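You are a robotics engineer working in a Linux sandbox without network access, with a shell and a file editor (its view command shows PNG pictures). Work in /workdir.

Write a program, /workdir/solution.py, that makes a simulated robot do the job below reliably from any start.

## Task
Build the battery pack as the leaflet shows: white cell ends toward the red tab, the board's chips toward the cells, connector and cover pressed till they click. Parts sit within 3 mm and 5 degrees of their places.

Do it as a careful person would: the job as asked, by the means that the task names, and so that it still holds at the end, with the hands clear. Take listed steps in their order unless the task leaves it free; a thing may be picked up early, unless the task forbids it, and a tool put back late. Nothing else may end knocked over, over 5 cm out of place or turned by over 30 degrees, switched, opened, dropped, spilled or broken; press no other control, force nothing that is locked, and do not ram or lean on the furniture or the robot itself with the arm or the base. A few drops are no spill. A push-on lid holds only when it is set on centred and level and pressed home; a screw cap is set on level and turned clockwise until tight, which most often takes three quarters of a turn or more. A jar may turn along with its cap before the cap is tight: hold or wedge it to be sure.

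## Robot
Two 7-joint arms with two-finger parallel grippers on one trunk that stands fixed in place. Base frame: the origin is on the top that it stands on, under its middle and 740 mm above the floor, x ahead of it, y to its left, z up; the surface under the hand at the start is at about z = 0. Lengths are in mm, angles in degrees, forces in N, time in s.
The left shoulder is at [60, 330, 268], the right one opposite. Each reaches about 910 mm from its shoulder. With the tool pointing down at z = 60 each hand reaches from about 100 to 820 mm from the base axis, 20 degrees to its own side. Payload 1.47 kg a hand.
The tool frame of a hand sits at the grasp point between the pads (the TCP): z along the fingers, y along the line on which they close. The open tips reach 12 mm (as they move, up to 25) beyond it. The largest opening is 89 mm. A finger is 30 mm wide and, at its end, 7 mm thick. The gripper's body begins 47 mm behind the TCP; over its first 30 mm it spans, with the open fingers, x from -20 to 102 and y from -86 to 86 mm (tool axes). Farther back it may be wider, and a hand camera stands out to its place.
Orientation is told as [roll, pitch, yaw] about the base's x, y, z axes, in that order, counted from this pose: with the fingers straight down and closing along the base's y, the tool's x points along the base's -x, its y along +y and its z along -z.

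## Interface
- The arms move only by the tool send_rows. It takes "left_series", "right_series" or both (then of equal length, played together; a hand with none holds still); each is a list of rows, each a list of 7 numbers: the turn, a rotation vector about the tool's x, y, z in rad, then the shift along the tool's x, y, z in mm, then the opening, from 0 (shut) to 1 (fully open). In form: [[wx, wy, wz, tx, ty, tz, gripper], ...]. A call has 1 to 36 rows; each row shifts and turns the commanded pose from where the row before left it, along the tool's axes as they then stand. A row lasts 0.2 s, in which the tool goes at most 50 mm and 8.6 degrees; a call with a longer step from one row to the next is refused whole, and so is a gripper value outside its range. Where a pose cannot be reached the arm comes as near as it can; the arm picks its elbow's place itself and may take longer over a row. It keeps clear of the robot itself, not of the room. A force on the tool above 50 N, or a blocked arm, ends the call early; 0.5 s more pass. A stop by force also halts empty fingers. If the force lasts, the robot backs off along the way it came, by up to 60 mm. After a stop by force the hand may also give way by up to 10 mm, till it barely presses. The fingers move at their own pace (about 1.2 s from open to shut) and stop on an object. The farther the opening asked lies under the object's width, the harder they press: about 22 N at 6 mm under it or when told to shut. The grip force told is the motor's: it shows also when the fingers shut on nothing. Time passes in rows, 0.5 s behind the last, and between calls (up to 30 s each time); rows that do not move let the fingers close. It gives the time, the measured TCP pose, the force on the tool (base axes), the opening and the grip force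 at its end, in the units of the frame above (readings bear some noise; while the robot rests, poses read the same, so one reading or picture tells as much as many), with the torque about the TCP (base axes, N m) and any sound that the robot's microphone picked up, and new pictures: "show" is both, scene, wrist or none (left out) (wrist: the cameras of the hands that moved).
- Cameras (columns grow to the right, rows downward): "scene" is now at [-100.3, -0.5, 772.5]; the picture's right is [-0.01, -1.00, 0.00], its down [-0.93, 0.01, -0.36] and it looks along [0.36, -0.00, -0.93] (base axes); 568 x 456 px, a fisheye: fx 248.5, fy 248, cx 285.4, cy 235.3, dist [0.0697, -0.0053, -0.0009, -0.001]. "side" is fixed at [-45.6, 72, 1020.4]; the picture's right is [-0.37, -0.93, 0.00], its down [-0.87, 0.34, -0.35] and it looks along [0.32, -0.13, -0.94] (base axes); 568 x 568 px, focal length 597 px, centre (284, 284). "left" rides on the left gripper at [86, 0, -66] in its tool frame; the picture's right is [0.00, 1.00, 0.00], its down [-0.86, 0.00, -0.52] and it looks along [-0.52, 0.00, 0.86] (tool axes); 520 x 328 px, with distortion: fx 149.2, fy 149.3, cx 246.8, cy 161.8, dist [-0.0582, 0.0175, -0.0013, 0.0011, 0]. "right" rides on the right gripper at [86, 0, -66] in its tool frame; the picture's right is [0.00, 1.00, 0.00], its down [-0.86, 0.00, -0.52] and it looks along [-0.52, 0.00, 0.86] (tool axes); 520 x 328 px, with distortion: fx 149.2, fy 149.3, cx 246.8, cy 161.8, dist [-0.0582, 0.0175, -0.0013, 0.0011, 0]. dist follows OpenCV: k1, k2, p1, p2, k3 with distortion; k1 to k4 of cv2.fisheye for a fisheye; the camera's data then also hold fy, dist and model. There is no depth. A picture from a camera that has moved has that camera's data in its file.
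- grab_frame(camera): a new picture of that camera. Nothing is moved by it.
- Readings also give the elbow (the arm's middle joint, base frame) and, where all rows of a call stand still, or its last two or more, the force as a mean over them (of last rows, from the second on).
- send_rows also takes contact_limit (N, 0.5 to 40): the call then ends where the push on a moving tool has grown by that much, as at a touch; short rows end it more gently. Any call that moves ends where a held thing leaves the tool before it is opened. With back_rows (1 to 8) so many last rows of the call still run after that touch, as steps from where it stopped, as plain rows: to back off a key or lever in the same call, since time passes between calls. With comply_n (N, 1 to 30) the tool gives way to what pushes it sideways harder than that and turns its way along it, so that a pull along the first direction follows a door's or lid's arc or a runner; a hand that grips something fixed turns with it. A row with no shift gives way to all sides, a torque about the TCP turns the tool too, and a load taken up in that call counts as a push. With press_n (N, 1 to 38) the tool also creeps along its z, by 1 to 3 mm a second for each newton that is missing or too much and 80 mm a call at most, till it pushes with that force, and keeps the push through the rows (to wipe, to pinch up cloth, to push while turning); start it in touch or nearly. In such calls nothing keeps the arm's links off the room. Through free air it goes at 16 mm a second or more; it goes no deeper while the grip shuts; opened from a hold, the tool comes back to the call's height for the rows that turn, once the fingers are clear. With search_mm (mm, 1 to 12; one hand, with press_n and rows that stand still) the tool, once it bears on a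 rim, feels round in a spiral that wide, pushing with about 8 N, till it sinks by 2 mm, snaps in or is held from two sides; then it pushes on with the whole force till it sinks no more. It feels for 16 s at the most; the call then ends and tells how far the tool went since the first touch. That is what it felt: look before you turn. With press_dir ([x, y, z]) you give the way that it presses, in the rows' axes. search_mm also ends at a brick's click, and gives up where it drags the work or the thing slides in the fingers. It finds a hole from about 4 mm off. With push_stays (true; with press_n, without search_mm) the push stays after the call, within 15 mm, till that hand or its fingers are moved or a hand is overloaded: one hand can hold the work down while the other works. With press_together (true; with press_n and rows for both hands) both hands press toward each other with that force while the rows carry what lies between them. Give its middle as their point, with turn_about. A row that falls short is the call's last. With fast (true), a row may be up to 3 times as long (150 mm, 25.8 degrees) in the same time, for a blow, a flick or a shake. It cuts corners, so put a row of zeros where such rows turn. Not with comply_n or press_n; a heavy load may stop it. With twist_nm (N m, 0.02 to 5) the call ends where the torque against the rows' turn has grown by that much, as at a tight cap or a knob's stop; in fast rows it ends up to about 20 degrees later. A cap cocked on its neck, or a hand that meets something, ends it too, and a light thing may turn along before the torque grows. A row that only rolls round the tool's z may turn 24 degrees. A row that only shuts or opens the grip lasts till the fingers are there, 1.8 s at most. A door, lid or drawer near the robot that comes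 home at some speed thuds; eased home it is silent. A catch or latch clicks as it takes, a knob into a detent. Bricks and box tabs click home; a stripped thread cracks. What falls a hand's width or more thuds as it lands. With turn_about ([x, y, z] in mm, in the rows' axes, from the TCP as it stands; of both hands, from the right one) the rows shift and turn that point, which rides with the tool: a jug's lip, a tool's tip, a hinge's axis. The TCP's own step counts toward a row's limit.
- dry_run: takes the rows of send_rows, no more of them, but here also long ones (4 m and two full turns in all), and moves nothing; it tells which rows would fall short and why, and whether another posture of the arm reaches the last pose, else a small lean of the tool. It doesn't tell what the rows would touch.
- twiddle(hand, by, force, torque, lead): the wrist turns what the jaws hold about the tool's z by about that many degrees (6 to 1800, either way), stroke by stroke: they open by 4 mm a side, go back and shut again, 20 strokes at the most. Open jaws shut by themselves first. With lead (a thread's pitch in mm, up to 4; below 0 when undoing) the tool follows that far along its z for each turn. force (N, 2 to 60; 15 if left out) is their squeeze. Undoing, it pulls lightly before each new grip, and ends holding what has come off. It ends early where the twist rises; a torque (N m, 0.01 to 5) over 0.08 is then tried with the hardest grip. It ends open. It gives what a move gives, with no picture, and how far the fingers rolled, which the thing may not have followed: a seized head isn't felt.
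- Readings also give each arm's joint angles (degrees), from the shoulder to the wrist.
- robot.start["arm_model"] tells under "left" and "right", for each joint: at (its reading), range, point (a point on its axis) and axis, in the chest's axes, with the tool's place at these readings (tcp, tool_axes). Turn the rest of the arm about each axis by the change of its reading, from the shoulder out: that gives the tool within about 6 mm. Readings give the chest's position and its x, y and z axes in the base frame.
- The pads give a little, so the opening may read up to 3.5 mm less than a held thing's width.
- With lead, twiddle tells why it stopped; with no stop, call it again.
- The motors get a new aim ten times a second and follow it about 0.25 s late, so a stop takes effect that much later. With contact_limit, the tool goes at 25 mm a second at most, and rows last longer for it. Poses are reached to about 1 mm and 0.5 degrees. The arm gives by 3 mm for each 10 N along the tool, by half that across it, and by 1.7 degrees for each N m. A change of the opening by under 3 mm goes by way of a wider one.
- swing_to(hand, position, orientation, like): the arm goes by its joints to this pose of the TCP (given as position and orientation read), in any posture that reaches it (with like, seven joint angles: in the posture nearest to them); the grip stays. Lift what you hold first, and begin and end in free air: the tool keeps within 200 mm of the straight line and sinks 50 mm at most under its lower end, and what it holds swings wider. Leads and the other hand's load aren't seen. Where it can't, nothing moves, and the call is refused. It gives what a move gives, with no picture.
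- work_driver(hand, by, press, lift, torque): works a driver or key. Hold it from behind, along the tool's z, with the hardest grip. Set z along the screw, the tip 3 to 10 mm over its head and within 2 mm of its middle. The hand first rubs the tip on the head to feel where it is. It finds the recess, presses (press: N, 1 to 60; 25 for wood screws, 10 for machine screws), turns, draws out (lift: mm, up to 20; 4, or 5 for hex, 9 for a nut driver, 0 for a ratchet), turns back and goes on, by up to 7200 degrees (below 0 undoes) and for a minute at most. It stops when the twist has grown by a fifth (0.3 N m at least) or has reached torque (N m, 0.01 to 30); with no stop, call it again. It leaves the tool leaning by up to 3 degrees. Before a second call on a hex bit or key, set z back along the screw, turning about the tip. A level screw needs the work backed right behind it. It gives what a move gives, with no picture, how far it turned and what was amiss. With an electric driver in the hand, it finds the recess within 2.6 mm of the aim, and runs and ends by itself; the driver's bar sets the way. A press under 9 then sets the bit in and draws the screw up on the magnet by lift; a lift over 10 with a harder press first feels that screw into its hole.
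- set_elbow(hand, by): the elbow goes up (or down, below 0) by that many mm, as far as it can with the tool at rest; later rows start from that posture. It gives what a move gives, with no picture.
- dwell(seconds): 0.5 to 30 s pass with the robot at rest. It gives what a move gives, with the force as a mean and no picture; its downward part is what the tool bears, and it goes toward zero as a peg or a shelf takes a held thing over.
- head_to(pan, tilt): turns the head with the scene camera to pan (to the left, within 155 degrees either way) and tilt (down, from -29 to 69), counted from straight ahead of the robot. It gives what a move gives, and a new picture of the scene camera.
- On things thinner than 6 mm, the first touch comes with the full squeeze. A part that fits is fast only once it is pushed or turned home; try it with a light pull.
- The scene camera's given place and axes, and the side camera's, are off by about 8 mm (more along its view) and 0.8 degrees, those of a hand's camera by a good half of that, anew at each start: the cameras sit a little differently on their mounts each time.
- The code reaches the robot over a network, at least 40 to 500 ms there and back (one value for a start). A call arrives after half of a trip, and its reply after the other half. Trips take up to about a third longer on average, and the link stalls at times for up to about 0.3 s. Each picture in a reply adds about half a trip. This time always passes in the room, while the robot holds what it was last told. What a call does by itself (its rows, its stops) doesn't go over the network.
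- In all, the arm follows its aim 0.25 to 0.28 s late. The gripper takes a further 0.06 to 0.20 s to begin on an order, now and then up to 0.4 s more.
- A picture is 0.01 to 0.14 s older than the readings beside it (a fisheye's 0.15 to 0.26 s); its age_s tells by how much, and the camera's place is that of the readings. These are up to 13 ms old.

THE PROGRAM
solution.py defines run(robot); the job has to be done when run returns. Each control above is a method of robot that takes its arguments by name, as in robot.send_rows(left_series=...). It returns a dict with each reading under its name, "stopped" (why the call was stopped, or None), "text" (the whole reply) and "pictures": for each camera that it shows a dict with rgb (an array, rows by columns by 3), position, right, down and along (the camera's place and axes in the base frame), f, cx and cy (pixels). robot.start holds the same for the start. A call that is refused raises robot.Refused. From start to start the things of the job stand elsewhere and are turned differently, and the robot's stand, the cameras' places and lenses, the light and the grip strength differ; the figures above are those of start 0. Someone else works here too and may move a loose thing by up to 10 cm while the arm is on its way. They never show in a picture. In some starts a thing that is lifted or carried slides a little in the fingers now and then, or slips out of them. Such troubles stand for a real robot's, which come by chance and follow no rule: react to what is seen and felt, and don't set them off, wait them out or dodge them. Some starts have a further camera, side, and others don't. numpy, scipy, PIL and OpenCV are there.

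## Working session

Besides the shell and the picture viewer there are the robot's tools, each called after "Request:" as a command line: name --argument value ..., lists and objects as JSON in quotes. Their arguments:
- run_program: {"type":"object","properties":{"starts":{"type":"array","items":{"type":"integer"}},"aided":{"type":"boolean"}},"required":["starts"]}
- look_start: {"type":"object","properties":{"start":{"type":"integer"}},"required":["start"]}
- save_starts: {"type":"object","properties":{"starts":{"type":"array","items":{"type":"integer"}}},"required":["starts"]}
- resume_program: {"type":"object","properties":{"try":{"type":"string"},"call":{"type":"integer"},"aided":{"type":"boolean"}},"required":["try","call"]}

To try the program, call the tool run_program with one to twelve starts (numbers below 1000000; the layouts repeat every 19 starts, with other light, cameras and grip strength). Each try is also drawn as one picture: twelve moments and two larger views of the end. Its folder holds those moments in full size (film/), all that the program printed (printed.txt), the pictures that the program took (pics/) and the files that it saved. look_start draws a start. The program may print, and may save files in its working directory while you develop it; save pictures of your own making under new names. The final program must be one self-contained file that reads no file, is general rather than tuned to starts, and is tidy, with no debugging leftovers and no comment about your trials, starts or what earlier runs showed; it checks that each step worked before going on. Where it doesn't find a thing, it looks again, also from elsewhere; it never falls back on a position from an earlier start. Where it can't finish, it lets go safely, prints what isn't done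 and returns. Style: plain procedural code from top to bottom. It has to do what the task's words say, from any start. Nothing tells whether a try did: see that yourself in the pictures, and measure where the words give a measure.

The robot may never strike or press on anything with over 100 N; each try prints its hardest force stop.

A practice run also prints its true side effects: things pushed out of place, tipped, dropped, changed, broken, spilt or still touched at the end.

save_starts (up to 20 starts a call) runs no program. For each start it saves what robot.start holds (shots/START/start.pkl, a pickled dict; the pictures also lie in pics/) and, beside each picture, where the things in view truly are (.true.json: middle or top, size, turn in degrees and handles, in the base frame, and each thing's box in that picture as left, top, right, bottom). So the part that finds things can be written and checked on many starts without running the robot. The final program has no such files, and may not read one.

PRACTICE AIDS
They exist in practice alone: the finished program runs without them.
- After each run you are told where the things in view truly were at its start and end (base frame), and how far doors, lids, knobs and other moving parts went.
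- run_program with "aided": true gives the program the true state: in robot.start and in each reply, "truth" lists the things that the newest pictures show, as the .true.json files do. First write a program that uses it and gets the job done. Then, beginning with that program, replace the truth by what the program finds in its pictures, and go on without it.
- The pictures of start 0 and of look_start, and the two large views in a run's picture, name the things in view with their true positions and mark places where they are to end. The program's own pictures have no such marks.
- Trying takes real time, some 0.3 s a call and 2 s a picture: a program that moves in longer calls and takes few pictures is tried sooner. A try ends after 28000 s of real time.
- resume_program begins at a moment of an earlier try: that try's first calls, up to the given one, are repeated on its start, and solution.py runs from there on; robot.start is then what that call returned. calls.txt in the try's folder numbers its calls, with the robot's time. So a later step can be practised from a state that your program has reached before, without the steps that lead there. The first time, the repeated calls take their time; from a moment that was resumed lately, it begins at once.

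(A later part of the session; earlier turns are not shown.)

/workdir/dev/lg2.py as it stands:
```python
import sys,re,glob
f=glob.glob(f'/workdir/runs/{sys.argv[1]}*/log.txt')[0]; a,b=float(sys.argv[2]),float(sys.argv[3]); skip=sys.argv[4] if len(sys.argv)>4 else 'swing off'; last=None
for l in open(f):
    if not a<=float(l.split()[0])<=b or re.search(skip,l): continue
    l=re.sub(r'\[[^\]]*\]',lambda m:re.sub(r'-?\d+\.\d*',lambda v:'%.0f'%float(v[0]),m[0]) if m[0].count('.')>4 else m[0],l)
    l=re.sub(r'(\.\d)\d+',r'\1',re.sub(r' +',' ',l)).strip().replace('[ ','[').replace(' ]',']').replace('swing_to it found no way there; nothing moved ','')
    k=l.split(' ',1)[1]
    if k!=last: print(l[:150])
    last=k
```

```bash
cd /workdir/dev; sed -n 351,700p src/e_job.py
```

```text
    share, thing = max(found, key=lambda pair: pair[0], default=(0, None))
    if share > 0.7:
        thing['pose'] = pointing_like(thing['pose'], pose)
        thing['upright'] = top_side(view, thing)
        THINGS.append(thing)
    return share > 0.7


def pointing_like(pose, other):
    return pose if pose[:3, 0] @ other[:3, 0] > 0 else pose @ turn('z', 180)


def shove(kind, pose):
    """Push a stray part along its length with shut fingers, out of a place that leaves no room for a grip."""
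    stray = 'stray ' + kind
    way = low_way(stray, pose, pinches(stray, 0, SIZE[kind][0] / 2 + 9, -15, 0), (0.8, 4.8, 8, 11), 42)
    if way:
        with contextlib.suppress(Setback):
            reach_over(way)
            reach_down(way)
            move(way['hand'], shift(*42 * way['ahead']) @ AIM[way['hand']], step=4, contact_limit=5)
        rise(way['hand'], HOVER)


def lift_off(kind, pose):
    """Try to take a stray part off what it lies on and put it on the open table. Tells whether that was done."""
    stray = 'stray ' + kind
    places = [PINCH[kind]] if kind in PINCH else [(0, share * SIZE[kind][0]) for share in (0, 0.28, -0.28)]
    grips = [grip for place in places for grip in pinches(stray, *place, spare=28 if kind == 'cover' else 18)]
    way = low_way(stray, pose, grips, (0, 4) if kind == 'board' else (0, 4, 10.5, 12.5, 19, 21.5), 0)
    if way is None and kind == 'board':
        shove(kind, pose)
    if way is None:
        return False
    try:
        reach_over(way)
        reach_down(way)
        grip_and_lift(way['hand'], way['thing'], inverse(way['grip']['pose']), way['grip']['shut'])
    except Setback:
        rise(way['hand'], HOVER)
        return False
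    put_away(way['hand'])
    return True


def strays(view, kind, point, last):
    """Where a part that got away may lie in a view of a point, the likeliest pose first."""
    stray, lying = 'stray ' + kind, 'stray cover' if kind == 'cover' else 'flat ' + kind
    found = matches(view, stray, point, 250, screens(stray))
    found += [match for holder in of_kind('holder') if kind == 'plate' for match in plates_on(view, holder)]
    found.sort(key=lambda match: min(apart(match[1], last), 150) / 600 - match[0])
    return [pointing_like(laid_down(view, lying, pose), last) for score, pose, _ in found if score > 0.55]


def rests_on(kinds, pose, size=(0, 0, 0)):
    """Whether something of this size and pose lies on a thing of one of these kinds, in whole or in part."""
    points = apply(at_height(pose, 0), np.linspace((-0.5, 0, 0), (0.5, 0, 0), 9) * size)
    return any(box_gap(points, *boxes_of(thing)[0]).min() < max(size[1] / 2, 8)
               for thing in THINGS if thing['kind'] in kinds)


def in_slot(slot, fixture='holder'):
    return {'kind': slot[0], 'pose': the(fixture)['pose'] @ level(*slot[1], slot[2]), 'slot': slot, 'fixture': fixture}


def retrieve(seat):
    """Get back a small part that is missing: from its slot or seat, from what it fell on, or from the table."""
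    kind, lost = seat[0], LOST[seat[0]]
    last, homes = lost['pose'], [in_slot(lost['slot'], lost['fixture'])] if 'slot' in lost else []
    over_seat = in_slot((kind, np.add(seat[1], (0, 0, 4)), seat[2][0]), 'shell')
    near = [home for home in [*homes, over_seat] if math.dist(home['pose'][:2, 3], last[:2, 3]) < 20]
    for count, aside, places in ((2, 0, near), (2, 4, near), (12, 0, []), (4, -4, homes), (12, 7, [over_seat])):
        for way in pick_ways(places, fitting_grips(kind))[:1]:
            with contextlib.suppress(Setback):
                pick(way, 'seated')
                return put_away(way['hand']) if kind == 'plate' else None
            rise(way['hand'], HOVER)
        for point in places_to_look(last)[:count]:
            view = look_down_on(point)
            for pose in strays(view, kind, point, last)[:2] if view else ():
                if not rests_on(FIXTURES, pose) and inspect(kind, pose, view) or lift_off(kind, pose @ shift(y=aside)):
                    return None
        for place, side in itertools.product(places, (13, -13) if kind == 'plate' else ()):
            if lift_off(kind, place['pose'] @ shift(y=side)):
                return None
    raise Failure(f'the {kind} that got away cannot be had back')


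def free_cover():
    """Take the cover off what it fell on, if it lies on something."""
    last = LOST['cover']['pose']
    view = look_down_on(last[:2, 3])
    for pose in strays(view, 'cover', last[:2, 3], last)[:1] if view else ():
        if rests_on(SHOWS_ON['stray cover'], pose, SIZE['cover']):
            lift_off('cover', pose)


def feel_for_cell():
    """Pinch along the top of the filled bays, where a cell that fell does not show against the others."""
    for x in sorted({x for kind, (x, _, _), _ in LOAD['shell'] if kind == 'cell'}, reverse=True):
        if any(lift_off('cell', the('shell')['pose'] @ shift(x + along, -2)) for along in (-12, 25)):
            return


# ---------------------------------------------------------------- building

def is_filled(seat):
    return any(part[:2] == seat[:2] for part in LOAD['shell'])


def come_over(hand, seat, way):
    """Bring the hand over a seat and look at the shell. Tells the tool's pose at the seat."""
    shell = the('shell')
    if not shell.get('views'):
        look_at_whole(hand, shell, way[1])
    travel(hand, way[1])
    look_closely(hand, shell)
    shell['views'] = []
    move(hand, at_height(shell['pose'] @ way[2], HOVER))
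    check_held(hand)
    return shell['pose'] @ way[2]


def settle(pose):
    """Press on a cell that fell into a free bay the right way round. Tells whether it is home there."""
    shell, local = the('shell')['pose'], inverse(the('shell')['pose']) @ pose
    bays = [seat for seat in SEATS if seat[0] == 'cell' and math.dist(seat[1][:2], local[:2, 3]) < 7]
    for seat, hand in itertools.product(bays, (NOW['hand'], OTHER[NOW['hand']])):
        way = seat_way(hand, fitting_grips('cell')[0]['pose'], seat, shell)
        if way and not is_filled(seat) and abs(heading(local[:3, 0])) < 10:
            use(hand)
            come_over(hand, seat, way)
            home = press_home(hand, seat, NOW['clicks'])[1]
            rise(hand, HOVER)
            if home:
                LOAD['shell'].append((*seat[:2], 0))
            return home
    return False


def account_for(seat):
    """Make sure that it is known where all parts of a seat's kind are."""
    kind = seat[0]
    if kind in PINCH and kind in LOST:
        return retrieve(seat)
    if kind == 'cover' and kind in LOST:
        free_cover()
    search([kind])
    if kind == 'cell' and missing(kind) > 0:
        feel_for_cell()
        search([kind])
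    return None


def fetch(seat):
    """Get a part for a seat into a hand that can put it in; an awkward one is first put where that is easy."""
    kind = seat[0]
    if kind != 'cover' and not the('shell').get('views'):
        look_at_whole(NOW['hand'], the('shell'), posture_of(NOW['hand']))
    if not LOAD['shell'] and make_room():
        return
    if missing(kind, exact=False) > 0:
        account_for(seat)
    if HELD or kind in PINCH and missing(kind, exact=False) > 0:
        return
    for cell in of_kind('cell'):
        if rests_on(['shell'], cell['pose']):
            forget(cell)
            return settle(cell['pose']) or lift_off('cell', cell['pose'] @ shift(*RANDOM.uniform(-2, 2, 2)))
    for thing in of_kind('flat ' + kind):
        return pick_flat(thing)
    things = of_kind(kind) + [in_slot(slot) for slot in LOAD['holder'] if slot[0] == kind]
    if not things:
        raise Setback(f'no {kind} is to be found')
    way = direct_way(things, seat)
    if way['cost'] > 6 and kind in LEANS:
        way = direct_way(things, seat, LEANS[kind])
    if way['cost'] > 10:
        for other in pick_ways([thing for thing in things if 'slot' not in thing], fetching_grips(kind))[:1]:
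            if other['cost'] < way['cost'] - 4 and put_aside(
                    other, 40, lambda spot: direct_way([{'kind': kind, 'pose': spot}], seat)['cost'] < 6):
                return
    if way['seat cost'] > 6 and make_room():
        return
    if way['cost'] == math.inf:
        BARRED.clear()
        lose_sight(the('holder') if 'slot' in things[0] else things[0])
    pick(way, 'seated')
    if kind == 'cell':
        check_cell(way['hand'])


def lay_cell(hand, seat, pose):
    """Let a cell down between its plates as far as the fingers go, let it drop home and see that it lies right."""
    line_up(hand, shift(z=24) @ pose)
    if lower(hand, shift(z=12.3) @ pose, 6) > 4:
        raise Setback('something is in the way of the cell')
    check_held(hand)
    cell = let_go(hand, GRIP['cell'][3])
    rise(hand, HOVER)
    home = cell['pose'] = the('shell')['pose'] @ shift(*seat[1])
    if not track([look(hand)], cell, (4, 1)) or apart(cell['pose'], home) > 3.5:
        raise Setback('the cell did not drop into its bay')


def slot_in(hand, kind, pose, clicks):
    """Push the held part down into its seat, a little to the sides if it rides on a rim."""
    for x, y in NUDGES:
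        line_up(hand, shift(z=20 if kind == 'cover' else 14) @ pose @ shift(x, y))
        lower(hand, shift(z=-6) @ pose @ shift(x, y), 8)
        short = press(hand, 18 if kind == 'cover' else 6) - pose[2, 3]
        check_held(hand)
        if NOW['clicks'] > clicks or (kind != 'cover' and abs(short) < (3 if kind == 'connector' else 5)):
            return
        if short < 0:
            break
    raise Setback(f'the {kind} does not go into its seat')


def press_home(hand, seat, clicks):
    """Press on a part with shut fingers.

    Tells how far its top stands above where it should be, whether it is home, and on which side along the tool's x
    it stands higher.
    """
    kind, middle, _ = seat
    top = (the('shell')['pose'] @ shift(*middle))[2, 3] + SIZE[kind][2] / 2
    pose = at_height(AIM[hand], top + np.abs(AIM[hand][2, :3]) @ (15, 0, tip_reach(0)))
    move(hand, shift(z=13) @ pose)
    set_opening(hand, 0)
    lower(hand, shift(z=-5) @ pose, 4)
    for force in (6, 14, 24, 34) if kind in ('connector', 'cover') else (5, 14):
        excess = press(hand, force) - pose[2, 3]
        home = NOW['clicks'] > clicks if kind in ('connector', 'cover') else abs(excess + 0.5) < 2
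        if home or not -2.5 < excess < 5:
            break
    side = np.sign(pose[:3, 1] @ NOW['reply'][hand + '_moment'])
    move(hand, shift(z=13) @ pose, step=5)
    return excess, home, side


def insert(hand, seat):
    """Put the held part into its seat and make sure that it is home; one that stays high is taken out again."""
    kind, held, clicks = seat[0], HELD[hand][1], NOW['clicks']
    way = seat_way(hand, inverse(held), seat, the('shell')['pose'])
    if way is None:
        put_away(hand)
        raise Setback(f'the {hand} hand cannot put the {kind} in')
    pose = come_over(hand, seat, way)
    if kind == 'cell':
        return lay_cell(hand, seat, pose)
    slot_in(hand, kind, pose, clicks)
    thing = let_go(hand, GRIP[kind][3])
    excess, home, side = press_home(hand, seat, clicks)
    if excess < -2.5:
        raise Setback(f'the {kind} is not in its seat')
    if not home:
        set_opening(hand, GRIP[kind][3] + 3)
        lower(hand, at_height(AIM[hand], pose[2, 3] + max(excess, 3.5)), 6)
        grip_and_lift(hand, thing, shift(x=1.3 * side) @ held)
        raise Setback(f'the {kind} did not go home')
    return rise(hand, HOVER)


def fill(seat):
    """Fill one seat."""
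    for _ in range(8):
        hand = next(iter(HELD), None)
        if is_filled(seat):
            return BARRED.clear()
        if hand is None:
            fetch(seat)
        elif HELD[hand][0]['kind'] == seat[0]:
            insert(hand, seat)
            LOAD['shell'].append((*seat[:2], seat[2][0]))
        else:
            put_away(hand)
    raise Setback(f'no {seat[0]} came to hand')


def persist(step, *arguments):
    """Do a step, and again after each setback; a part that keeps failing is laid down and taken anew."""
    for attempt in range(20):
        try:
            for hand in HANDS if attempt else ():
                rise(hand, HOVER)
                check_held(hand)
            if attempt % 4 == 3 and HELD:
                put_away(next(iter(HELD)))
            return step(*arguments)
        except Setback as setback:
            reason = setback
    raise Failure(str(reason))


def park_both():
    for hand in HANDS:
        park(hand)


def prepare():
    """Find out how the room and the things stand, and how the cameras sit."""
    survey()
    for hand in HANDS:
        view_of(hand, NOW['robot'].start['pictures'][hand])
    persist(park_both)
    view = survey()
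    for kind in FIXTURES:
        notice(view, kind, (0, 0), 1000)
    LOST['shell'] = the('shell')
    search(['shell'])
    track([view for hand in HANDS for view in persist(calibrate, hand)], the('leaflet'), (32, 16, 8, 4, 1), least=0)
    for thing in THINGS:
        thing['rough'] = thing['kind'] not in ('shell', 'leaflet')
    search(LOOSE)


def run(robot):
    NOW.update(robot=robot, reply=robot.start, hand='right', clicks=0)
    LOAD.update(holder=list(SLOTS), shell=[])
    for hand in HANDS:
        AIM[hand], OPENING[hand] = tool(hand), 88.5
    try:
        prepare()
        for seat in SEATS:
            persist(fill, seat)
    except Failure as failure:
        print(f'Stopped: {failure}. Not built in:', ', '.join(seat[0] for seat in SEATS if not is_filled(seat)))
    for hand in HANDS:
        with contextlib.suppress(Setback):
            rise(hand, HOVER)
            if hand in HELD:
                put_away(hand)
            park(hand)
```

```bash
cd /workdir/dev; sed -n 262,282p src/c_see.py; cat lg4.py; cat z_dev.py z_slip.py ex15.py ex16.py z_truth.py; python3 lg4.py 033_start111 0 3000 90 170
```

```text
    return shift(*(eye - place) * (height - place[2]) / (eye[2] - place[2])) @ pose


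def track(views, thing, reaches=(8, 4, 1), least=0.5, firmness=2):
    """Fit a thing's outline near its known pose. Tells whether that worked; if not, the pose stays."""
    trial = dict(thing)
    shares, hold = fit(views, trial, reaches)
    if min(shares) < least or hold < firmness:
        return False
    thing.update(pose=trial['pose'], rough=views[0]['camera'] not in HANDS)
    return True


def cap_score(view, pose):
    """How much the place of a cell's cap looks like one: pale, and lighter than what is beside it."""
    facing = pose @ turn('x', heading(apply(inverse(pose), view['pose'][:3, 3])[1:]) - 90)
    cap = apply(facing, table_grid((24, 27, 30), (-6, -3, 0, 3, 6), 8))
    beside = apply(facing, table_grid((24, 27, 30), (-12, 12)))
    light = np.log(view['rgb'].mean(-1) + 8)
    score = sample(view, light + 2 * layer(view, 'pale'), cap).mean() - sample(view, light, beside).mean()
    ground = sample(view, layer(view, 'pale'), apply(facing, table_grid((-15, 0, 10), (-14, 14)))).mean()
import sys,subprocess
o=subprocess.run(['python3','/workdir/dev/lg2.py',sys.argv[1],sys.argv[2],sys.argv[3],r'fit #|press \d|lower|heard|swing off|reach_down|strays #\d+ *$|press_home.*True|move err|set_down|marks_on'],capture_output=True,text=True).stdout.split('\n')
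print('\n'.join(l[:int(sys.argv[5]) if len(sys.argv)>5 else 110] for l in o[:int(sys.argv[4]) if len(sys.argv)>4 else 40]))


# ---------------------------------------------------------------- development only
import pickle, time
np.set_printoptions(linewidth=200, precision=1, suppress=True)
LOG = open('log.txt', 'w')
def log(*a):
    print('%6.1f' % NOW['reply']['t'], *a, file=LOG, flush=True)
COUNT=[0]
_view_of=view_of
def view_of(camera,picture):
    COUNT[0]+=1; r=NOW['reply']
    pickle.dump({'pic':picture,'truth':r.get('truth'),'read':{k:v for k,v in r.items() if k not in('pictures','text','truth')},'cam':camera,'held':{h:(v[0]['kind'],v[1]) for h,v in HELD.items()},
      'state':pickle.dumps(([{k:v for k,v in t.items() if k not in('views','origin')} for t in THINGS],LOAD,ROOM,MOUNT,TINT,{h:({k:v for k,v in t.items() if k not in('views','origin')},p) for h,(t,p) in HELD.items()},AIM,OPENING,BARRED))},open('%03d_%s.pkl'%(COUNT[0],camera),'wb'))
    return _view_of(camera,picture)
_call=call
def call(control,**a):
    try: r=_call(control,**a)
    except NOW['robot'].Refused as e:
        log('REFUSED',control,str(e)[:150],np.array(a.get('like',0)),posture_of(a.get('hand','left'))); raise
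    if control=='swing_to':
        d=np.abs(posture_of(a['hand'])-a['like']).max()
        if d>3 or r['stopped']: log('  swing off',d,np.array(a['like']),posture_of(a['hand']),r['stopped'])
    elif r['stopped'] and 'contact_limit' not in a: log('  STOP',r['stopped'])
    if r.get('heard'): log('  heard',r['heard'])
    return r
_move=move
def move(hand,pose,**k):
    q=posture_of(hand); d=apart(AIM[hand],pose); ok=_move(hand,pose,**k); e=apart(tool(hand),pose)
    if (e>3 and not NOW['reply']['stopped'] and 'press_n' not in k) or np.abs(posture_of(hand)-q).max()>8+d/3: log('  move err %.1f d %.0f'%(e,d),q,posture_of(hand))
    return ok
_travel=travel
def travel(hand,goal):
    try: _travel(hand,goal)
    except Setback:
        log('  no travel',hand,posture_of(hand),goal,gaps_of(hand,[posture_of(hand),goal],OPENING[hand],HELD.get(hand),posture_of(OTHER[hand])).ravel()); raise
class Setback(Exception):
    def __init__(s,m): super().__init__(m); log('SETBACK',m,'#%d'%COUNT[0])
def pp(P): return '(%.1f %.1f %.1f|%.1f)'%(*P[:3,3],heading(P[:3,0]))
_fit=fit
def fit(views,thing,reaches,calibrate=False):
    b=thing['pose']; r=_fit(views,thing,reaches,calibrate)
    log('    fit #%d'%COUNT[0],thing['kind'],pp(thing['pose']),'d',pp(inverse(b)@thing['pose']),(np.array(r[0])*100).astype(int),'%.0f'%r[1]); return r
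def wrap_log(name,show):
    f=globals()[name]
    def g(*a,**k):
        r=f(*a,**k); log(name,show(r,*a,**k)); return r
    globals()[name]=g
def pre_log(name,show):
    f=globals()[name]
    def g(*a,**k):
        log(name,show(*a,**k)); return f(*a,**k)
    globals()[name]=g
wrap_log('press',lambda r,h,f:'%g N -> z %.1f F %s M %s'%(f,r,NOW['reply'][h+'_wrist_force'],(np.array(NOW['reply'][h+'_moment'])@tool(h)[:3,:3]).round(2).tolist()))
wrap_log('press_home',lambda r,h,s,c:'%s %.1f %s %d'%(s[0],*r))
wrap_log('lower',lambda r,h,p,l:'z %.1f of %.1f %s'%(tool(h)[2,3],p[2,3],bool(NOW['reply']['stopped'])))
wrap_log('search',lambda r,k:str({x:missing(x) for x in k if missing(x)})+' '+' '.join(t['kind'][:2]+'(%.0f,%.0f)'%tuple(t['pose'][:2,3]) for t in THINGS if t['kind'] in k))
wrap_log('measure_table',lambda r,v:str({k:int(x) for k,x in ROOM.items()}))
pre_log('pick',lambda w,u:'%s %s cost %.1f grip %.1f %s %s'%(w['thing']['kind'],w['hand'],w['cost'],w['grip']['cost'],pp(w['thing']['pose']),w['above']))
pre_log('set_down',lambda h,s,o:pp(s[1]))
wrap_log('fill',lambda r,s:'DONE %d %s'%(len(LOAD['shell']),s[0]))

wrap_log('settle',lambda r,c:'%s %s'%(pp(c),r))
wrap_log('inspect',lambda r,k,p,o:'%s %s -> %s'%(k,pp(p),[(t['kind'],pp(t['pose']),t.get('upright')) for t in THINGS[-1:] if r]))
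pre_log('shove',lambda k,p:k+pp(p))
wrap_log('drag',lambda r,t:pp(t['pose']))
wrap_log('lift_off',lambda r,k,p:'%s %s %s'%(k,pp(p),r))
wrap_log('strays',lambda r,v,k,p,l:'#%d '%COUNT[0]+' '.join(pp(p) for p in r))
wrap_log('marks_on',lambda r,v,p,l:'%.3f'%r)
wrap_log('meeting',lambda r,g,h,k:'%s %s %s'%(g,*r[0]))
pre_log('reach_down',lambda w:'%s %s'%(w['thing']['kind'],pp(w['thing']['pose'])))
pre_log('retrieve',lambda s:s[0]+' '+pp(LOST[s[0]]['pose']))

# ---- simulated slips (development only): PLAN maps the number of parts built in to a slip
SAID=[]; RNG=np.random.default_rng(SEED)
def truth_log(kind):
    T=[o for o in NOW['reply'].get('truth') or [] if o['name']==NAMES[kind]]
    homes=[apply(t['pose'],p[1]) for f in('holder','shell') for t in of_kind(f) for p in LOAD[f]]
    for o in T:
        if min([math.dist(o['centre'],h) for h in homes],default=99)>4 and (kind!='cell' or min([math.dist(o['centre'],t['pose'][:3,3]) for t in of_kind('cell')],default=99)>8):
            m=(kind,o['centre'],'yaw',o['yaw'],'tilt',o.get('tilt'),o['foot_top_z'])
            if m not in SAID: log('    TRUE #%d'%COUNT[0],*m); SAID.append(m)
def slip(hand):
    w=width(hand); g=min(1,(w+RNG.uniform(5,9))/89); d=RNG.normal(0,JOLT,2); a=math.radians(RNG.choice((-1,1))*SPIN)
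    call('send_rows',**{hand+'_series':[[a,0,0,0,0,0,0],[a,0,0,0,0,0,0],[0,0,0,*d,0,g],[0,0,0,*d,0,g],[0,0,0,*-d,0,g],[0,0,0,*-d,0,g],[-a,0,0,0,0,0,g],[-a,0,0,0,0,0,g]]}); call('send_rows',**{hand+'_series':[[0]*7]})
    log('SLIP',HELD[hand][0]['kind'],pp(tool(hand))); NOW['slipped']=part_of(HELD[hand][0])
def due(hand,how):
    n=len(LOAD['shell'])
    if hand in HELD and HELD[hand][0]['kind']==SEATS[n][0] and PLAN.get(n,'x')[0]==how: return PLAN.pop(n)
_rise=rise
def rise(hand,height):
    d=due(hand,'r')
    if d: _rise(hand,AIM[hand][2,3]+d[1]); slip(hand)
    _rise(hand,height)
_swing=swing
def swing(hand,start,goal):
    d=due(hand,'s') if np.abs(goal-start).max()>20 else None
    if d:
        mid=start+(goal-start)*d[1]; _swing(hand,start,mid); slip(hand); return False
    return _swing(hand,start,goal)
_line_up=line_up
def line_up(hand,pose):
    d=due(hand,'l')
    if d:
        S=the('shell')['pose']; move(hand,shift(*S[:3,:3]@(*d[1][:2],0))@AIM[hand]@turn('z',d[1][2])); slip(hand); check_held(hand)
    _line_up(hand,pose)
_look=look
def look(hand):
    v=_look(hand)
    if NOW.get('slipped') and not HELD: truth_log(NOW['slipped'])
    return v
_fill=fill
def fill(seat):
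    _fill(seat); NOW['slipped']=None

SEED=2; JOLT=1; SPIN=2
PLAN={12:('l',(-11,-14,-35))}
def run(robot):
    restore(robot); LOST['connector']={'kind':'connector','pose':level(410,-18,5,123)}; NOW['slipped']='connector'
    for seat in SEATS[len(LOAD['shell']):]:
        try: persist(fill,seat)
        except Failure as f: log('FAILURE',f); break
    for h in HANDS: rise(h,HOVER); park(h)

SEED=2; JOLT=1; SPIN=2; PLAN={}
_run=run
def run(robot):
    R=np.random.default_rng(int(abs(np.sum(robot.start['pictures']['scene']['position']))*1000))
    for n in CHOICE(R):
        s=R.random()>.3; PLAN[n]=('l',(s*R.uniform(-30,30),s*R.uniform(-22,22),s*float(np.clip(R.normal(0,25),-45,45))))
    print({k:np.round(v[1]).tolist() for k,v in PLAN.items()})
    _run(robot)
CHOICE=lambda R:[int(R.integers(7,10)),10,11,12]

# ---- experiment helpers (aided)
NAMES={'plate':'contact plate','board':'protection board','connector':'connector block','cell':'battery cell','cover':'battery cover'}
def true_near(kind,point,reply=None):
    T=[o for o in (reply or NOW['reply']).get('truth') or [] if o['name']==NAMES[kind]]
    return sorted(T,key=lambda o:math.dist(o['centre'][:2],point[:2]))
def tshow(o): return str({k:v for k,v in o.items() if k not in('name','box','boxes','box_px')})[:230]
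def let_drop(hand,velocity,spin=0):
    """open the fingers while the hand moves"""
    thing,pose=HELD.pop(hand); v=np.array(velocity)*.2@AIM[hand][:3,:3]; w=width(hand)
    rows=[[math.radians(spin)*.2,0,0,*v,g] for g in (0,(w+8)/89,(w+8)/89,(w+8)/89,(w+8)/89)]
    call('send_rows',**{hand+'_series':rows}); AIM[hand]=tool(hand); OPENING[hand]=w+8
    return thing
def snaps(hand,point,distances=(280,170)):
    for d in distances:
        q=lookout(hand,point[:2],d)
        if q is not None:
            with contextlib.suppress(Setback): travel(hand,q); look(hand)
671.9 TRUE #1 connector [409.0, -17.0, 5.0] yaw -58.0 tilt 90 [0.0, 10.0]
671.9 retrieve connector (410.0 -18.0 5.0|123.0)
674.9 strays #2 (406.8 -18.0 5.0|120.0) (347.8 -8.3 17.0|180.0) (355.5 63.1 17.0|180.0)
694.5 inspect connector (406.8 -18.0 5.0|120.0) -> [('flat connector', '(409.1 -17.0 5.0|122.4)', -90)]
709.4 drag (480.0 320.0 7.0|122.4)
709.4 SETBACK the connector is not where it was last seen #5
712.0 retrieve connector (480.0 320.0 7.0|122.4)
721.1 strays #7 (360.9 127.0 17.0|180.0)
735.3 SETBACK the connector is not where it was last seen #7
737.7 lift_off connector (360.9 127.0 17.0|180.0) False
749.0 strays #10 (361.9 127.5 17.0|180.0)
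761.0 SETBACK the connector is not where it was last seen #10
763.4 lift_off connector (361.9 127.5 17.0|180.0) False
775.9 strays #13 (411.2 -28.0 5.0|108.0)
791.8 inspect connector (411.2 -28.0 5.0|108.0) -> [('flat connector', '(409.4 -17.4 5.0|122.4)', -90)]
808.8 drag (480.0 320.0 7.0|122.4)
808.8 SETBACK the connector is not where it was last seen #16
811.4 retrieve connector (480.0 320.0 7.0|122.4)
814.4 TRUE #17 connector [409.0, -18.0, 5.0] yaw -58.0 tilt 90 [0.0, 10.0]
849.9 strays #26 (410.9 -18.4 5.0|120.0) (349.4 -7.3 17.0|180.0) (353.3 68.0 17.0|180.0)
866.5 inspect connector (410.9 -18.4 5.0|120.0) -> [('flat connector', '(409.6 -17.7 5.0|122.5)', -90)]
883.0 drag (480.0 320.0 7.0|122.5)
883.0 SETBACK the connector is not where it was last seen #29
885.6 retrieve connector (480.0 320.0 7.0|122.5)
890.1 TRUE #30 connector [409.0, -19.0, 5.0] yaw -58.0 tilt 90 [0.0, 10.0]
928.6 strays #39 (410.9 -20.4 5.0|120.0) (349.4 -7.3 17.0|180.0) (353.2 66.1 17.0|180.0)
945.4 inspect connector (410.9 -20.4 5.0|120.0) -> [('flat connector', '(409.2 -18.5 5.0|122.4)', -90)]
961.7 drag (480.0 320.0 7.0|122.4)
961.7 SETBACK the connector is not where it was last seen #42
964.3 retrieve connector (480.0 320.0 7.0|122.4)
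1006.7 strays #52 (410.9 -18.4 5.0|120.0) (349.4 -7.3 17.0|180.0) (353.2 68.0 17.0|180.0)
1025.2 inspect connector (410.9 -18.4 5.0|120.0) -> [('flat connector', '(409.3 -18.6 5.0|122.2)', -90)]
1054.5 drag (480.0 320.0 7.0|122.2)
1054.5 SETBACK the connector is not where it was last seen #55
1057.1 retrieve connector (480.0 320.0 7.0|122.2)
1059.8 TRUE #56 connector [410.0, -17.0, 5.0] yaw -56.0 tilt 90 [0.0, 10.0]
1094.8 strays #65 (412.9 -18.4 5.0|120.0) (349.4 -7.3 17.0|180.0) (353.2 66.0 17.0|180.0)
1111.9 inspect connector (412.9 -18.4 5.0|120.0) -> [('flat connector', '(410.4 -17.4 5.0|123.5)', -90)]
1142.1 drag (480.0 320.0 7.0|123.5)
1142.1 SETBACK the connector is not where it was last seen #68
1144.6 retrieve connector (480.0 320.0 7.0|123.5)
1147.3 TRUE #69 connector [411.0, -17.0, 5.0] yaw -56.0 tilt 90 [0.0, 10.0]
1187.2 strays #78 (412.9 -18.4 5.0|120.0) (349.4 -7.3 17.0|180.0) (353.2 68.0 17.0|180.0)
1203.9 inspect connector (412.9 -18.4 5.0|120.0) -> [('flat connector', '(411.0 -16.8 5.0|123.8)', -90)]
1220.2 drag (480.0 340.0 7.0|123.8)
1220.2 SETBACK the connector is not where it was last seen #81
1222.8 retrieve connector (480.0 340.0 7.0|123.8)
1264.4 strays #91 (412.9 -16.3 5.0|120.0) (349.4 -7.3 17.0|180.0) (353.3 68.0 17.0|180.0)
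1281.2 inspect connector (412.9 -16.3 5.0|120.0) -> [('flat connector', '(411.0 -16.6 5.0|124.2)', -90)]
1281.2 pick flat connector right cost 12.7 grip 1.3 (411.0 -16.6 5.0|124.2) [64 21 -10 118 -30 56 130]
1289.2 SETBACK there is no room for the fingers at the connector #95
1289.2 pick flat connector right cost 9.1 grip 2.0 (411.0 -16.9 5.0|123.9) [35 34 6 94 0 82 7]
1304.8 meeting right [37 9 -23 137 79 84 34] [46 -39 -6 164 50 22 18]
1379.8 press_home connector -1.1 False -1
1385.9 SETBACK the connector is not where it was last seen #97
1392.4 TRUE #98 connector [389.0, -45.0, 11.0] yaw 86.0 tilt 180 [3.0, 19.0]
1392.4 retrieve connector (387.5 -43.5 12.2|-95.1)
1399.4 strays #99 (384.7 -48.3 5.0|-96.0) (349.4 -10.3 17.0|180.0) (230.9 -167.7 5.0|-132.0)
1403.4 inspect connector (384.7 -48.3 5.0|-96.0) -> []
1428.8 lift_off connector (384.7 -48.3 5.0|-96.0) True
1428.8 retrieve connector (279.4 -40.7 15.1|-96.1)
1437.2 strays #101 (283.4 -43.9 5.0|-96.0) (347.0 -10.4 17.0|180.0) (354.7 63.0 17.0|180.0)
1441.3 inspect connector (283.4 -43.9 5.0|-96.0) -> [('connector', '(282.7 -40.9 8.0|-94.7)', None)]
1441.3 pick connector right cost 0.0 grip 0.0 (282.7 -40.9 8.0|-94.7) [52 -4 -0 150 -0 34 -33]
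1545.9 SETBACK the connector does not go into its seat #104
1578.6 press_home connector -1.0 False 1
1586.2 SETBACK the connector did not go home #106
1600.3 TRUE #107 connector [282.0, -37.0, 8.0] yaw -94.0 tilt 180 [0.0, 16.0]
1600.3 pick connector right cost 0.0 grip 0.0 (282.0 -37.4 8.0|86.1) [53 -4 -0 149 -0 34 -33]
1643.2 press_home connector -1.3 False 1
1649.6 SETBACK the connector is not where it was last seen #109
1655.8 TRUE #110 connector [392.0, -44.0, 11.0] yaw 86.0 tilt 180 [3.0, 19.0]
1655.8 retrieve connector (390.9 -45.0 10.5|-93.9)
1658.8 strays #111 (385.7 -45.0 5.0|-96.0) (351.8 -12.2 17.0|180.0) (355.7 63.0 17.0|180.0)
1687.3 lift_off connector (385.7 -45.0 5.0|-96.0) True
1687.3 retrieve connector (279.7 -40.0 16.3|-96.0)
1695.7 TRUE #112 connector [286.0, -41.0, 8.0] yaw 85.0 tilt 180 [0.0, 16.0]
1695.7 strays #112 (282.6 -40.0 5.0|-96.0) (352.5 -9.1 17.0|180.0) (234.0 -165.4 5.0|-132.0)
1702.1 inspect connector (282.6 -40.0 5.0|-96.0) -> [('connector', '(285.8 -40.4 8.0|-94.6)', None)]
1702.1 pick connector right cost 0.0 grip 0.0 (285.8 -40.4 8.0|-94.6) [52 -4 0 149 0 34 -33]
1745.5 press_home connector -1.3 False -1
1751.8 SETBACK the connector is not where it was last seen #115
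1758.2 TRUE #116 connector [390.0, -45.0, 12.0] yaw 86.0 tilt 153 [3.0, 22.0]
1758.2 retrieve connector (391.5 -45.4 11.9|-93.3)
1761.2 strays #117 (392.6 -43.4 5.0|-96.0) (353.4 -8.7 17.0|180.0) (357.2 66.5 17.0|180.0)
1767.5 inspect connector (392.6 -43.4 5.0|-96.0) -> []
1789.6 lift_off connector (392.6 -43.4 5.0|-96.0) True
1789.6 retrieve connector (279.9 -39.6 15.8|-95.7)
1793.1 TRUE #119 connector [280.0, -40.0, 8.0] yaw 86.0 tilt 180 [0.0, 16.0]
1793.1 strays #119 (283.0 -39.6 5.0|-96.0) (353.7 -8.7 17.0|180.0) (357.6 66.5 17.0|180.0)
```

View /workdir/runs/033_start111/film.png

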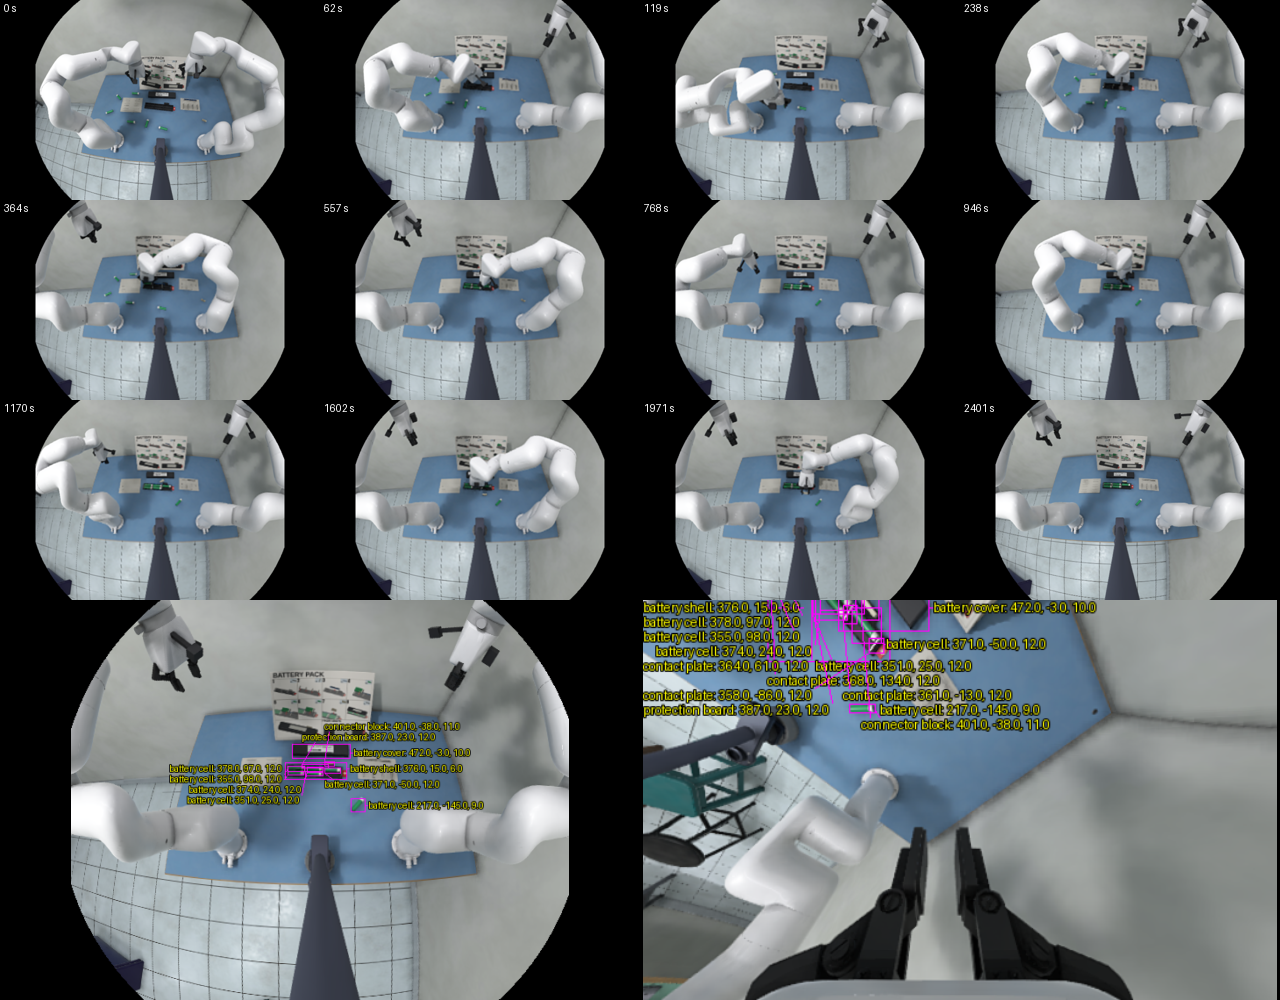

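```bash
cd /workdir/dev; sed -n 1,40p ../runs/033_start111/log.txt | cut -c1-190; grep -n "marks_on" ../runs/033_start111/log.txt | tr '\n' ' ' ; sed -n 381,410p ../runs/033_start111/calls.txt | cut -c1-200; python3 lg4.py 033_start111 1790 3000 60 150; cat rp.py
```

```text
 671.9     TRUE #1 connector [409.0, -17.0, 5.0] yaw -58.0 tilt 90 [0.0, 10.0]
 671.9     fit #1 shell (355.4 19.3 6.0|-95.2) d (0.4 0.3 0.0|-0.0) [73] 19
 671.9 retrieve connector (410.0 -18.0 5.0|123.0)
 674.9 strays #2 (406.8 -18.0 5.0|120.0) (347.8 -8.3 17.0|180.0) (355.5 63.1 17.0|180.0)
 679.4     fit #3 flat connector (409.2 -17.1 5.0|122.4) d (-1.1 0.3 0.0|2.4) [91] 14
 679.4     fit #3 flat connector (409.1 -17.0 5.0|122.4) d (0.0 -0.0 0.0|0.0) [91] 14
 679.4     fit #3 connector (413.5 -18.9 8.0|-57.6) d (2.1 1.9 0.0|2.4) [44] 9
 679.4     fit #3 connector (397.5 -17.4 8.0|56.5) d (3.4 4.6 0.0|-15.5) [39] 4
 693.5   swing off 4.01362762543264 [ 42.5   8.3   0.  134.4  -0.   37.3  10.1] [ 38.5   8.3   4.  134.5  -1.2  37.2  11. ] None
 694.5 marks_on 0.002
 694.5 marks_on 0.009
 694.5 inspect connector (406.8 -18.0 5.0|120.0) -> [('flat connector', '(409.1 -17.0 5.0|122.4)', -90)]
 702.2 reach_down flat connector (409.1 -17.0 15.5|122.4)
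 706.3 lower z 37.5 of 37.5 False
 708.1 press 4 N -> z 37.3 F [-1.2, -0.4, 4.9] M [0.0, -0.06, -0.05]
 709.4 drag (480.0 320.0 7.0|122.4)
 709.4 SETBACK the connector is not where it was last seen #5
 712.0 retrieve connector (480.0 320.0 7.0|122.4)
 716.5   swing off 4.097617648566133 [  1.3  -6.7  -0.  129.6  -0.   57.1   1.3] [  5.4  -6.6  -3.9 129.5  -0.6  57.2   1.9] None
 717.5 strays #6 
 721.1 strays #7 (360.9 127.0 17.0|180.0)
 728.2 reach_down stray connector (360.9 127.0 29.5|180.0)
 732.5 lower z 48.5 of 49.6 False
 735.3 SETBACK the connector is not where it was last seen #7
 737.7 lift_off connector (360.9 127.0 17.0|180.0) False
 741.7 strays #8 
 745.4 strays #9 
 749.0 strays #10 (361.9 127.5 17.0|180.0)
 753.5 reach_down stray connector (361.9 127.5 29.5|180.0)
 758.0 lower z 49.5 of 49.6 False
 761.0 SETBACK the connector is not where it was last seen #10
 763.4 lift_off connector (361.9 127.5 17.0|180.0) False
 767.4 strays #11 
 772.4 strays #12 
 775.9 strays #13 (411.2 -28.0 5.0|108.0)
 781.5     fit #14 flat connector (409.4 -17.4 5.0|122.4) d (-1.3 0.5 0.0|2.4) [100] 21
 781.5     fit #14 flat connector (409.4 -17.4 5.0|122.4) d (-0.0 0.0 0.0|0.0) [100] 21
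 781.5     fit #14 connector (411.0 -16.5 8.0|-57.1) d (-1.4 0.6 0.0|2.9) [50] 7
 781.5     fit #14 connector (407.0 -33.9 8.0|29.5) d (1.8 -5.9 0.0|29.5) [54] 9
 781.5     fit #14 connector (395.3 -15.9 8.0|33.4) d (-0.1 4.5 0.0|-26.6) [47] 8
10: 694.5 marks_on 0.002 11: 694.5 marks_on 0.009 41: 791.8 marks_on 0.004 42: 791.8 marks_on 0.009 70: 866.5 marks_on 0.004 71: 866.5 marks_on 0.005 96: 945.4 marks_on 0.004 97: 945.4 marks_on 0.007 120:1025.2 marks_on 0.005 121:1025.2 marks_on 0.006 148:1111.9 marks_on 0.005 149:1111.9 marks_on 0.007 174:1203.9 marks_on 0.005 175:1203.9 marks_on 0.005 201:1281.2 marks_on 0.005 202:1281.2 marks_on 0.006 381 668.3 s send_rows
382 670.9 s swing_to
383 671.9 s send_rows
384 673.9 s swing_to
385 674.9 s send_rows
386 678.4 s swing_to
387 679.4 s send_rows
388 683.7 s swing_to
389 687.2 s swing_to
390 688.2 s send_rows
391 691.0 s swing_to
392 693.5 s swing_to
393 694.5 s send_rows
394 699.1 s send_rows
395 702.2 s swing_to
396 703.2 s send_rows
397 704.1 s send_rows
398 706.3 s send_rows
399 708.1 s send_rows
400 709.4 s send_rows
401 710.7 s send_rows
402 712.0 s send_rows
403 714.5 s swing_to
404 716.5 s swing_to
405 717.5 s send_rows
406 720.1 s swing_to
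407 721.1 s send_rows
408 724.4 s send_rows
409 728.2 s swing_to
410 729.2 s send_rows
1793.1 TRUE #119 connector [280.0, -40.0, 8.0] yaw 86.0 tilt 180 [0.0, 16.0]
1793.1 strays #119 (283.0 -39.6 5.0|-96.0) (353.7 -8.7 17.0|180.0) (357.6 66.5 17.0|180.0)
1798.1 inspect connector (283.0 -39.6 5.0|-96.0) -> [('connector', '(280.2 -39.5 8.0|-93.3)', None)]
1798.1 pick connector right cost 0.0 grip 0.0 (280.2 -39.5 8.0|-93.3) [53 -4 0 150 0 34 -34]
1836.2 press_home connector -1.1 False -1
1843.1 SETBACK the connector is not where it was last seen #122
1849.5 TRUE #123 connector [394.0, -43.0, 11.0] yaw 86.0 tilt 180 [3.0, 19.0]
1849.5 retrieve connector (393.3 -44.5 11.6|-93.5)
1852.4 strays #124 (398.5 -42.4 5.0|-96.0) (353.3 -7.8 17.0|180.0) (359.1 67.4 17.0|180.0)
1858.9 inspect connector (398.5 -42.4 5.0|-96.0) -> []
1880.9 lift_off connector (398.5 -42.4 5.0|-96.0) True
1880.9 retrieve connector (279.6 -39.8 16.2|-95.8)
1884.4 strays #126 (278.7 -39.8 5.0|-96.0) (355.3 -7.0 17.0|180.0) (357.3 66.3 17.0|180.0)
1889.4 inspect connector (278.7 -39.8 5.0|-96.0) -> [('connector', '(276.6 -39.7 8.0|-93.7)', None)]
1889.4 pick connector right cost 0.0 grip 0.0 (276.6 -39.7 8.0|-93.7) [53 -4 -0 150 -0 34 -33]
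1934.0 press_home connector -1.1 False -1
1940.3 SETBACK the connector is not where it was last seen #129
1946.7 TRUE #130 connector [396.0, -42.0, 11.0] yaw 87.0 tilt 180 [3.0, 19.0]
1946.7 retrieve connector (395.0 -42.6 11.7|-93.2)
1949.7 strays #131 (400.2 -42.6 5.0|-96.0) (355.0 -5.9 17.0|180.0) (360.8 69.3 17.0|180.0)
1956.0 inspect connector (400.2 -42.6 5.0|-96.0) -> []
1978.2 lift_off connector (400.2 -42.6 5.0|-96.0) True
1978.2 retrieve connector (279.3 -39.7 15.8|-96.0)
1981.7 TRUE #133 connector [276.0, -39.0, 8.0] yaw 87.0 tilt 180 [0.0, 16.0]
1981.7 strays #133 (278.4 -39.7 5.0|-96.0) (357.0 -6.9 17.0|180.0) (358.9 66.4 17.0|180.0)
1986.7 inspect connector (278.4 -39.7 5.0|-96.0) -> [('connector', '(275.6 -39.6 8.0|-92.9)', None)]
1986.7 pick connector right cost 0.0 grip 0.0 (275.6 -39.6 8.0|-92.9) [53 -5 -0 150 -0 34 -34]
2027.3 press_home connector -1.2 False -1
2033.6 SETBACK the connector is not where it was last seen #136
2040.0 TRUE #137 connector [397.0, -42.0, 11.0] yaw 87.0 tilt 180 [3.0, 19.0]
2040.0 retrieve connector (396.8 -42.0 11.6|-93.1)
2043.1 strays #138 (402.0 -42.0 5.0|-84.0) (356.8 -5.3 17.0|180.0) (360.7 68.0 17.0|180.0)
2049.2 inspect connector (402.0 -42.0 5.0|-84.0) -> []
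2077.0 lift_off connector (402.0 -42.0 5.0|-84.0) True
2077.0 retrieve connector (280.5 -39.6 16.4|-84.0)
2082.3 TRUE #140 connector [276.0, -40.0, 8.0] yaw 87.0 tilt 180 [0.0, 16.0]
2082.3 strays #140 (276.4 -42.8 5.0|-96.0) (355.7 -7.3 17.0|0.0) (359.6 67.9 17.0|0.0)
2085.8 inspect connector (276.4 -42.8 5.0|-96.0) -> [('connector', '(275.5 -39.9 8.0|-93.2)', None)]
2085.8 pick connector right cost 0.0 grip 0.0 (275.5 -39.9 8.0|-93.2) [53 -5 -0 150 -0 34 -33]
2139.2 press_home connector -1.3 False 1
2145.6 SETBACK the connector is not where it was last seen #143
2151.8 TRUE #144 connector [395.0, -41.0, 13.0] yaw -93.0 tilt 162 [4.0, 22.0]
2151.8 retrieve connector (396.5 -42.4 11.2|86.8)
2154.8 strays #145 (387.3 -40.3 5.0|84.0) (355.5 -7.6 17.0|0.0) (359.4 65.7 17.0|0.0)
2177.0 lift_off connector (387.3 -40.3 5.0|84.0) True
2177.0 retrieve connector (279.7 -40.2 14.8|83.8)
2180.4 TRUE #146 connector [290.0, -41.0, 8.0] yaw -94.0 tilt 180 [0.0, 16.0]
2180.4 strays #146 (287.0 -39.4 5.0|84.0) (355.4 -7.8 17.0|0.0) (361.1 69.4 17.0|0.0)
2184.5 inspect connector (287.0 -39.4 5.0|84.0) -> [('connector', '(289.9 -41.0 8.0|86.7)', None)]
2184.5 pick connector right cost 0.0 grip 0.0 (289.9 -41.0 8.0|86.7) [52 -3 0 149 0 34 -35]
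2228.1 press_home connector -1.0 False -1
2234.5 SETBACK the connector is not where it was last seen #149
2240.9 TRUE #150 connector [398.0, -40.0, 11.0] yaw -93.0 tilt 180 [3.0, 19.0]
2240.9 retrieve connector (397.1 -40.9 12.0|86.7)
2243.9 strays #151 (402.2 -40.9 5.0|84.0) (357.1 -4.2 17.0|0.0) (360.9 69.1 17.0|0.0)
2250.4 inspect connector (402.2 -40.9 5.0|84.0) -> []
2272.5 lift_off connector (402.2 -40.9 5.0|84.0) True
2272.5 retrieve connector (279.0 -39.6 15.4|84.0)
2276.1 TRUE #153 connector [274.0, -39.0, 8.0] yaw -94.0 tilt 180 [0.0, 16.0]
2276.1 strays #153 (276.0 -39.6 5.0|84.0) (358.6 -4.9 17.0|0.0) (362.4 68.4 17.0|0.0)
"""replay helpers: restore the program's state at a logged picture"""
import sys,glob,re,time,os,pickle; sys.path.insert(0,'/workdir/dev')
from cam import load,save
from layouts import truth as truth0
D='/workdir/dev/'
exec(compile(''.join(open(f).read() for f in sorted(glob.glob(D+'src/*.py'))),'sol','exec'),globals())
np.set_printoptions(linewidth=200,precision=1,suppress=True)
KIND={'battery shell':'shell','battery cell':'cell','battery cover':'cover','connector block':'connector','contact plate':'plate','protection board':'board','slotted plate holder':'holder','ribbed cell holder':'rack'}
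def thing_of(o):
    k=KIND.get(o['name'])
    if not k: return None
    P=level(*o['centre'],o['yaw'])
    if k=='shell': P=P@shift(-8.5,-11.2,0)
    if k=='plate' and o['size'][0]<o['size'][1]: P=P@turn('z',90)
    if k in('holder','rack'): P=at_height(P,2)
    return {'kind':k,'pose':P}
def pp(P): return '(%.1f %.1f %.1f|%.1f)'%(*P[:3,3],heading(P[:3,0]))
def path(run,n): return glob.glob(f'/workdir/runs/{run}*/{n:03d}_*.pkl')[0]
def at(run,n):
    f=path(run,n); d=load(f); NOW.update(reply=d['read'],hand=d['cam'] if d['cam'] in HANDS else 'right',clicks=0)
    for g,s in zip((THINGS,LOAD,ROOM,MOUNT,TINT,HELD,AIM,OPENING,BARRED),pickle.loads(d['state'])):
        g.clear(); g.extend(s) if isinstance(g,list) else g.update(s)
    v=view_of(d['cam'],d['pic']); v['file']=f; v['raw']=d['truth'] or []; v['truth']=[t for t in map(thing_of,d['truth'] or []) if t]; return v
def layout(s): return [t for t in map(thing_of,truth0(s%19)) if t]
COL={'table':(90,130,200),'green':(0,220,0),'red':(255,0,0),'navy':(0,0,255),'pale':(255,255,200),'dark':(0,0,0)}
def layer_image(v): return np.clip(sum(v['layers'][k][...,None]*np.array(c) for k,c in COL.items()),0,255).astype(np.uint8)
def sheet(ims,nc,name='a'):
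    ims=list(ims); h=max(i.shape[0] for i in ims); w=max(i.shape[1] for i in ims)
    ims=[np.pad(i,((0,h-i.shape[0]),(0,w-i.shape[1]),(0,0))) for i in ims]
    while len(ims)%nc: ims.append(ims[0]*0)
    save(f'/workdir/tmp/{name}.png',np.vstack([np.hstack(ims[k:k+nc]) for k in range(0,len(ims),nc)]).astype(np.uint8))
def wire(im,v,pose,size,s,col):
    C=box_corners(pose,size)
    for a,b in itertools.combinations(range(8),2):
        if bin(a^b).count('1')==1:
            L=np.linspace(C[a],C[b],12)
            if apply(inverse(v['pose']),L)[:,2].min()>5: cv2.polylines(im,[((project(v,L)+.5)*s*8-4).astype(np.int32)],False,col,1,cv2.LINE_AA,3)
def draw(v,things=None,s=1,around=None,r=60,col=(255,255,0),layers=False):
    im=cv2.resize(layer_image(v) if layers else v['rgb'].astype(np.uint8),None,fx=s,fy=s,interpolation=cv2.INTER_CUBIC)
    for t in THINGS if things is None else things:
        for p,z in boxes_of(t): wire(im,v,p,z,s,col)
    if around is not None:
        x,y=(project(v,np.array(around,float))*s).astype(int); R=int(r*s); im=np.pad(im,((3*R,3*R),(3*R,3*R),(0,0)))[y+2*R:y+4*R,x+2*R:x+4*R].copy()
    cv2.putText(im,re.sub(r'.*start|\.pkl','',v['file']),(5,15),0,.5,(255,0,255),1); return im
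STARTS=tuple(int(re.search(r"\d+",os.path.basename(f))[0]) for f in sorted(glob.glob("/workdir/tmp/mount*.pkl")))
def files(s,tag='*',run='012'): return sorted(glob.glob(f'/workdir/runs/{run}_start{s}/[0-9][0-9][0-9]_{tag}.pkl'))
def old_world(s):
    THINGS.clear(); MOUNT.clear(); TINT.clear(); HELD.clear(); LOAD.update(holder=list(SLOTS),shell=[]); OPENING.update(left=88,right=88)
    ROOM.update(right=-560,left=560,back=-50,front=700); MOUNT.update(load(f'/workdir/tmp/mount{s}.pkl')[0])
def old(f):
    d=load(f); NOW['reply']=d['read']; HELD.clear()
    for h,(k,P) in d['held'].items(): HELD[h]=({'kind':k},P)
    v=view_of(d['cam'],d['pic']); v['truth']=[t for t in map(thing_of,d['truth']) if t]; v['file']=f; return v
def leaflet_of(s):
    o=[o for T in [truth0(s%19)]+[load(f)['truth'] for f in files(s)[:8]] for o in T if o['name']=='leaflet'][0]; return level(*o['centre'][:2],0,wrap(o['yaw']+90+90)%180-90)@shift(-96,0,0)
def marks(im,v,t,s,reach=1):
    P,N=edge_marks(v,t,reach,screens(t['kind'])); W=apply(t['pose'],P); e=np.sum(apply(inverse(v['pose']),W)*N,1)
    for p,x in zip(project(v,W),e): cv2.circle(im,tuple(((p+.5)*s).astype(int)),1,(255,0,255) if np.isnan(x) else (255,255,0) if abs(x)<.8 else (255,0,0),-1)
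    return im
```

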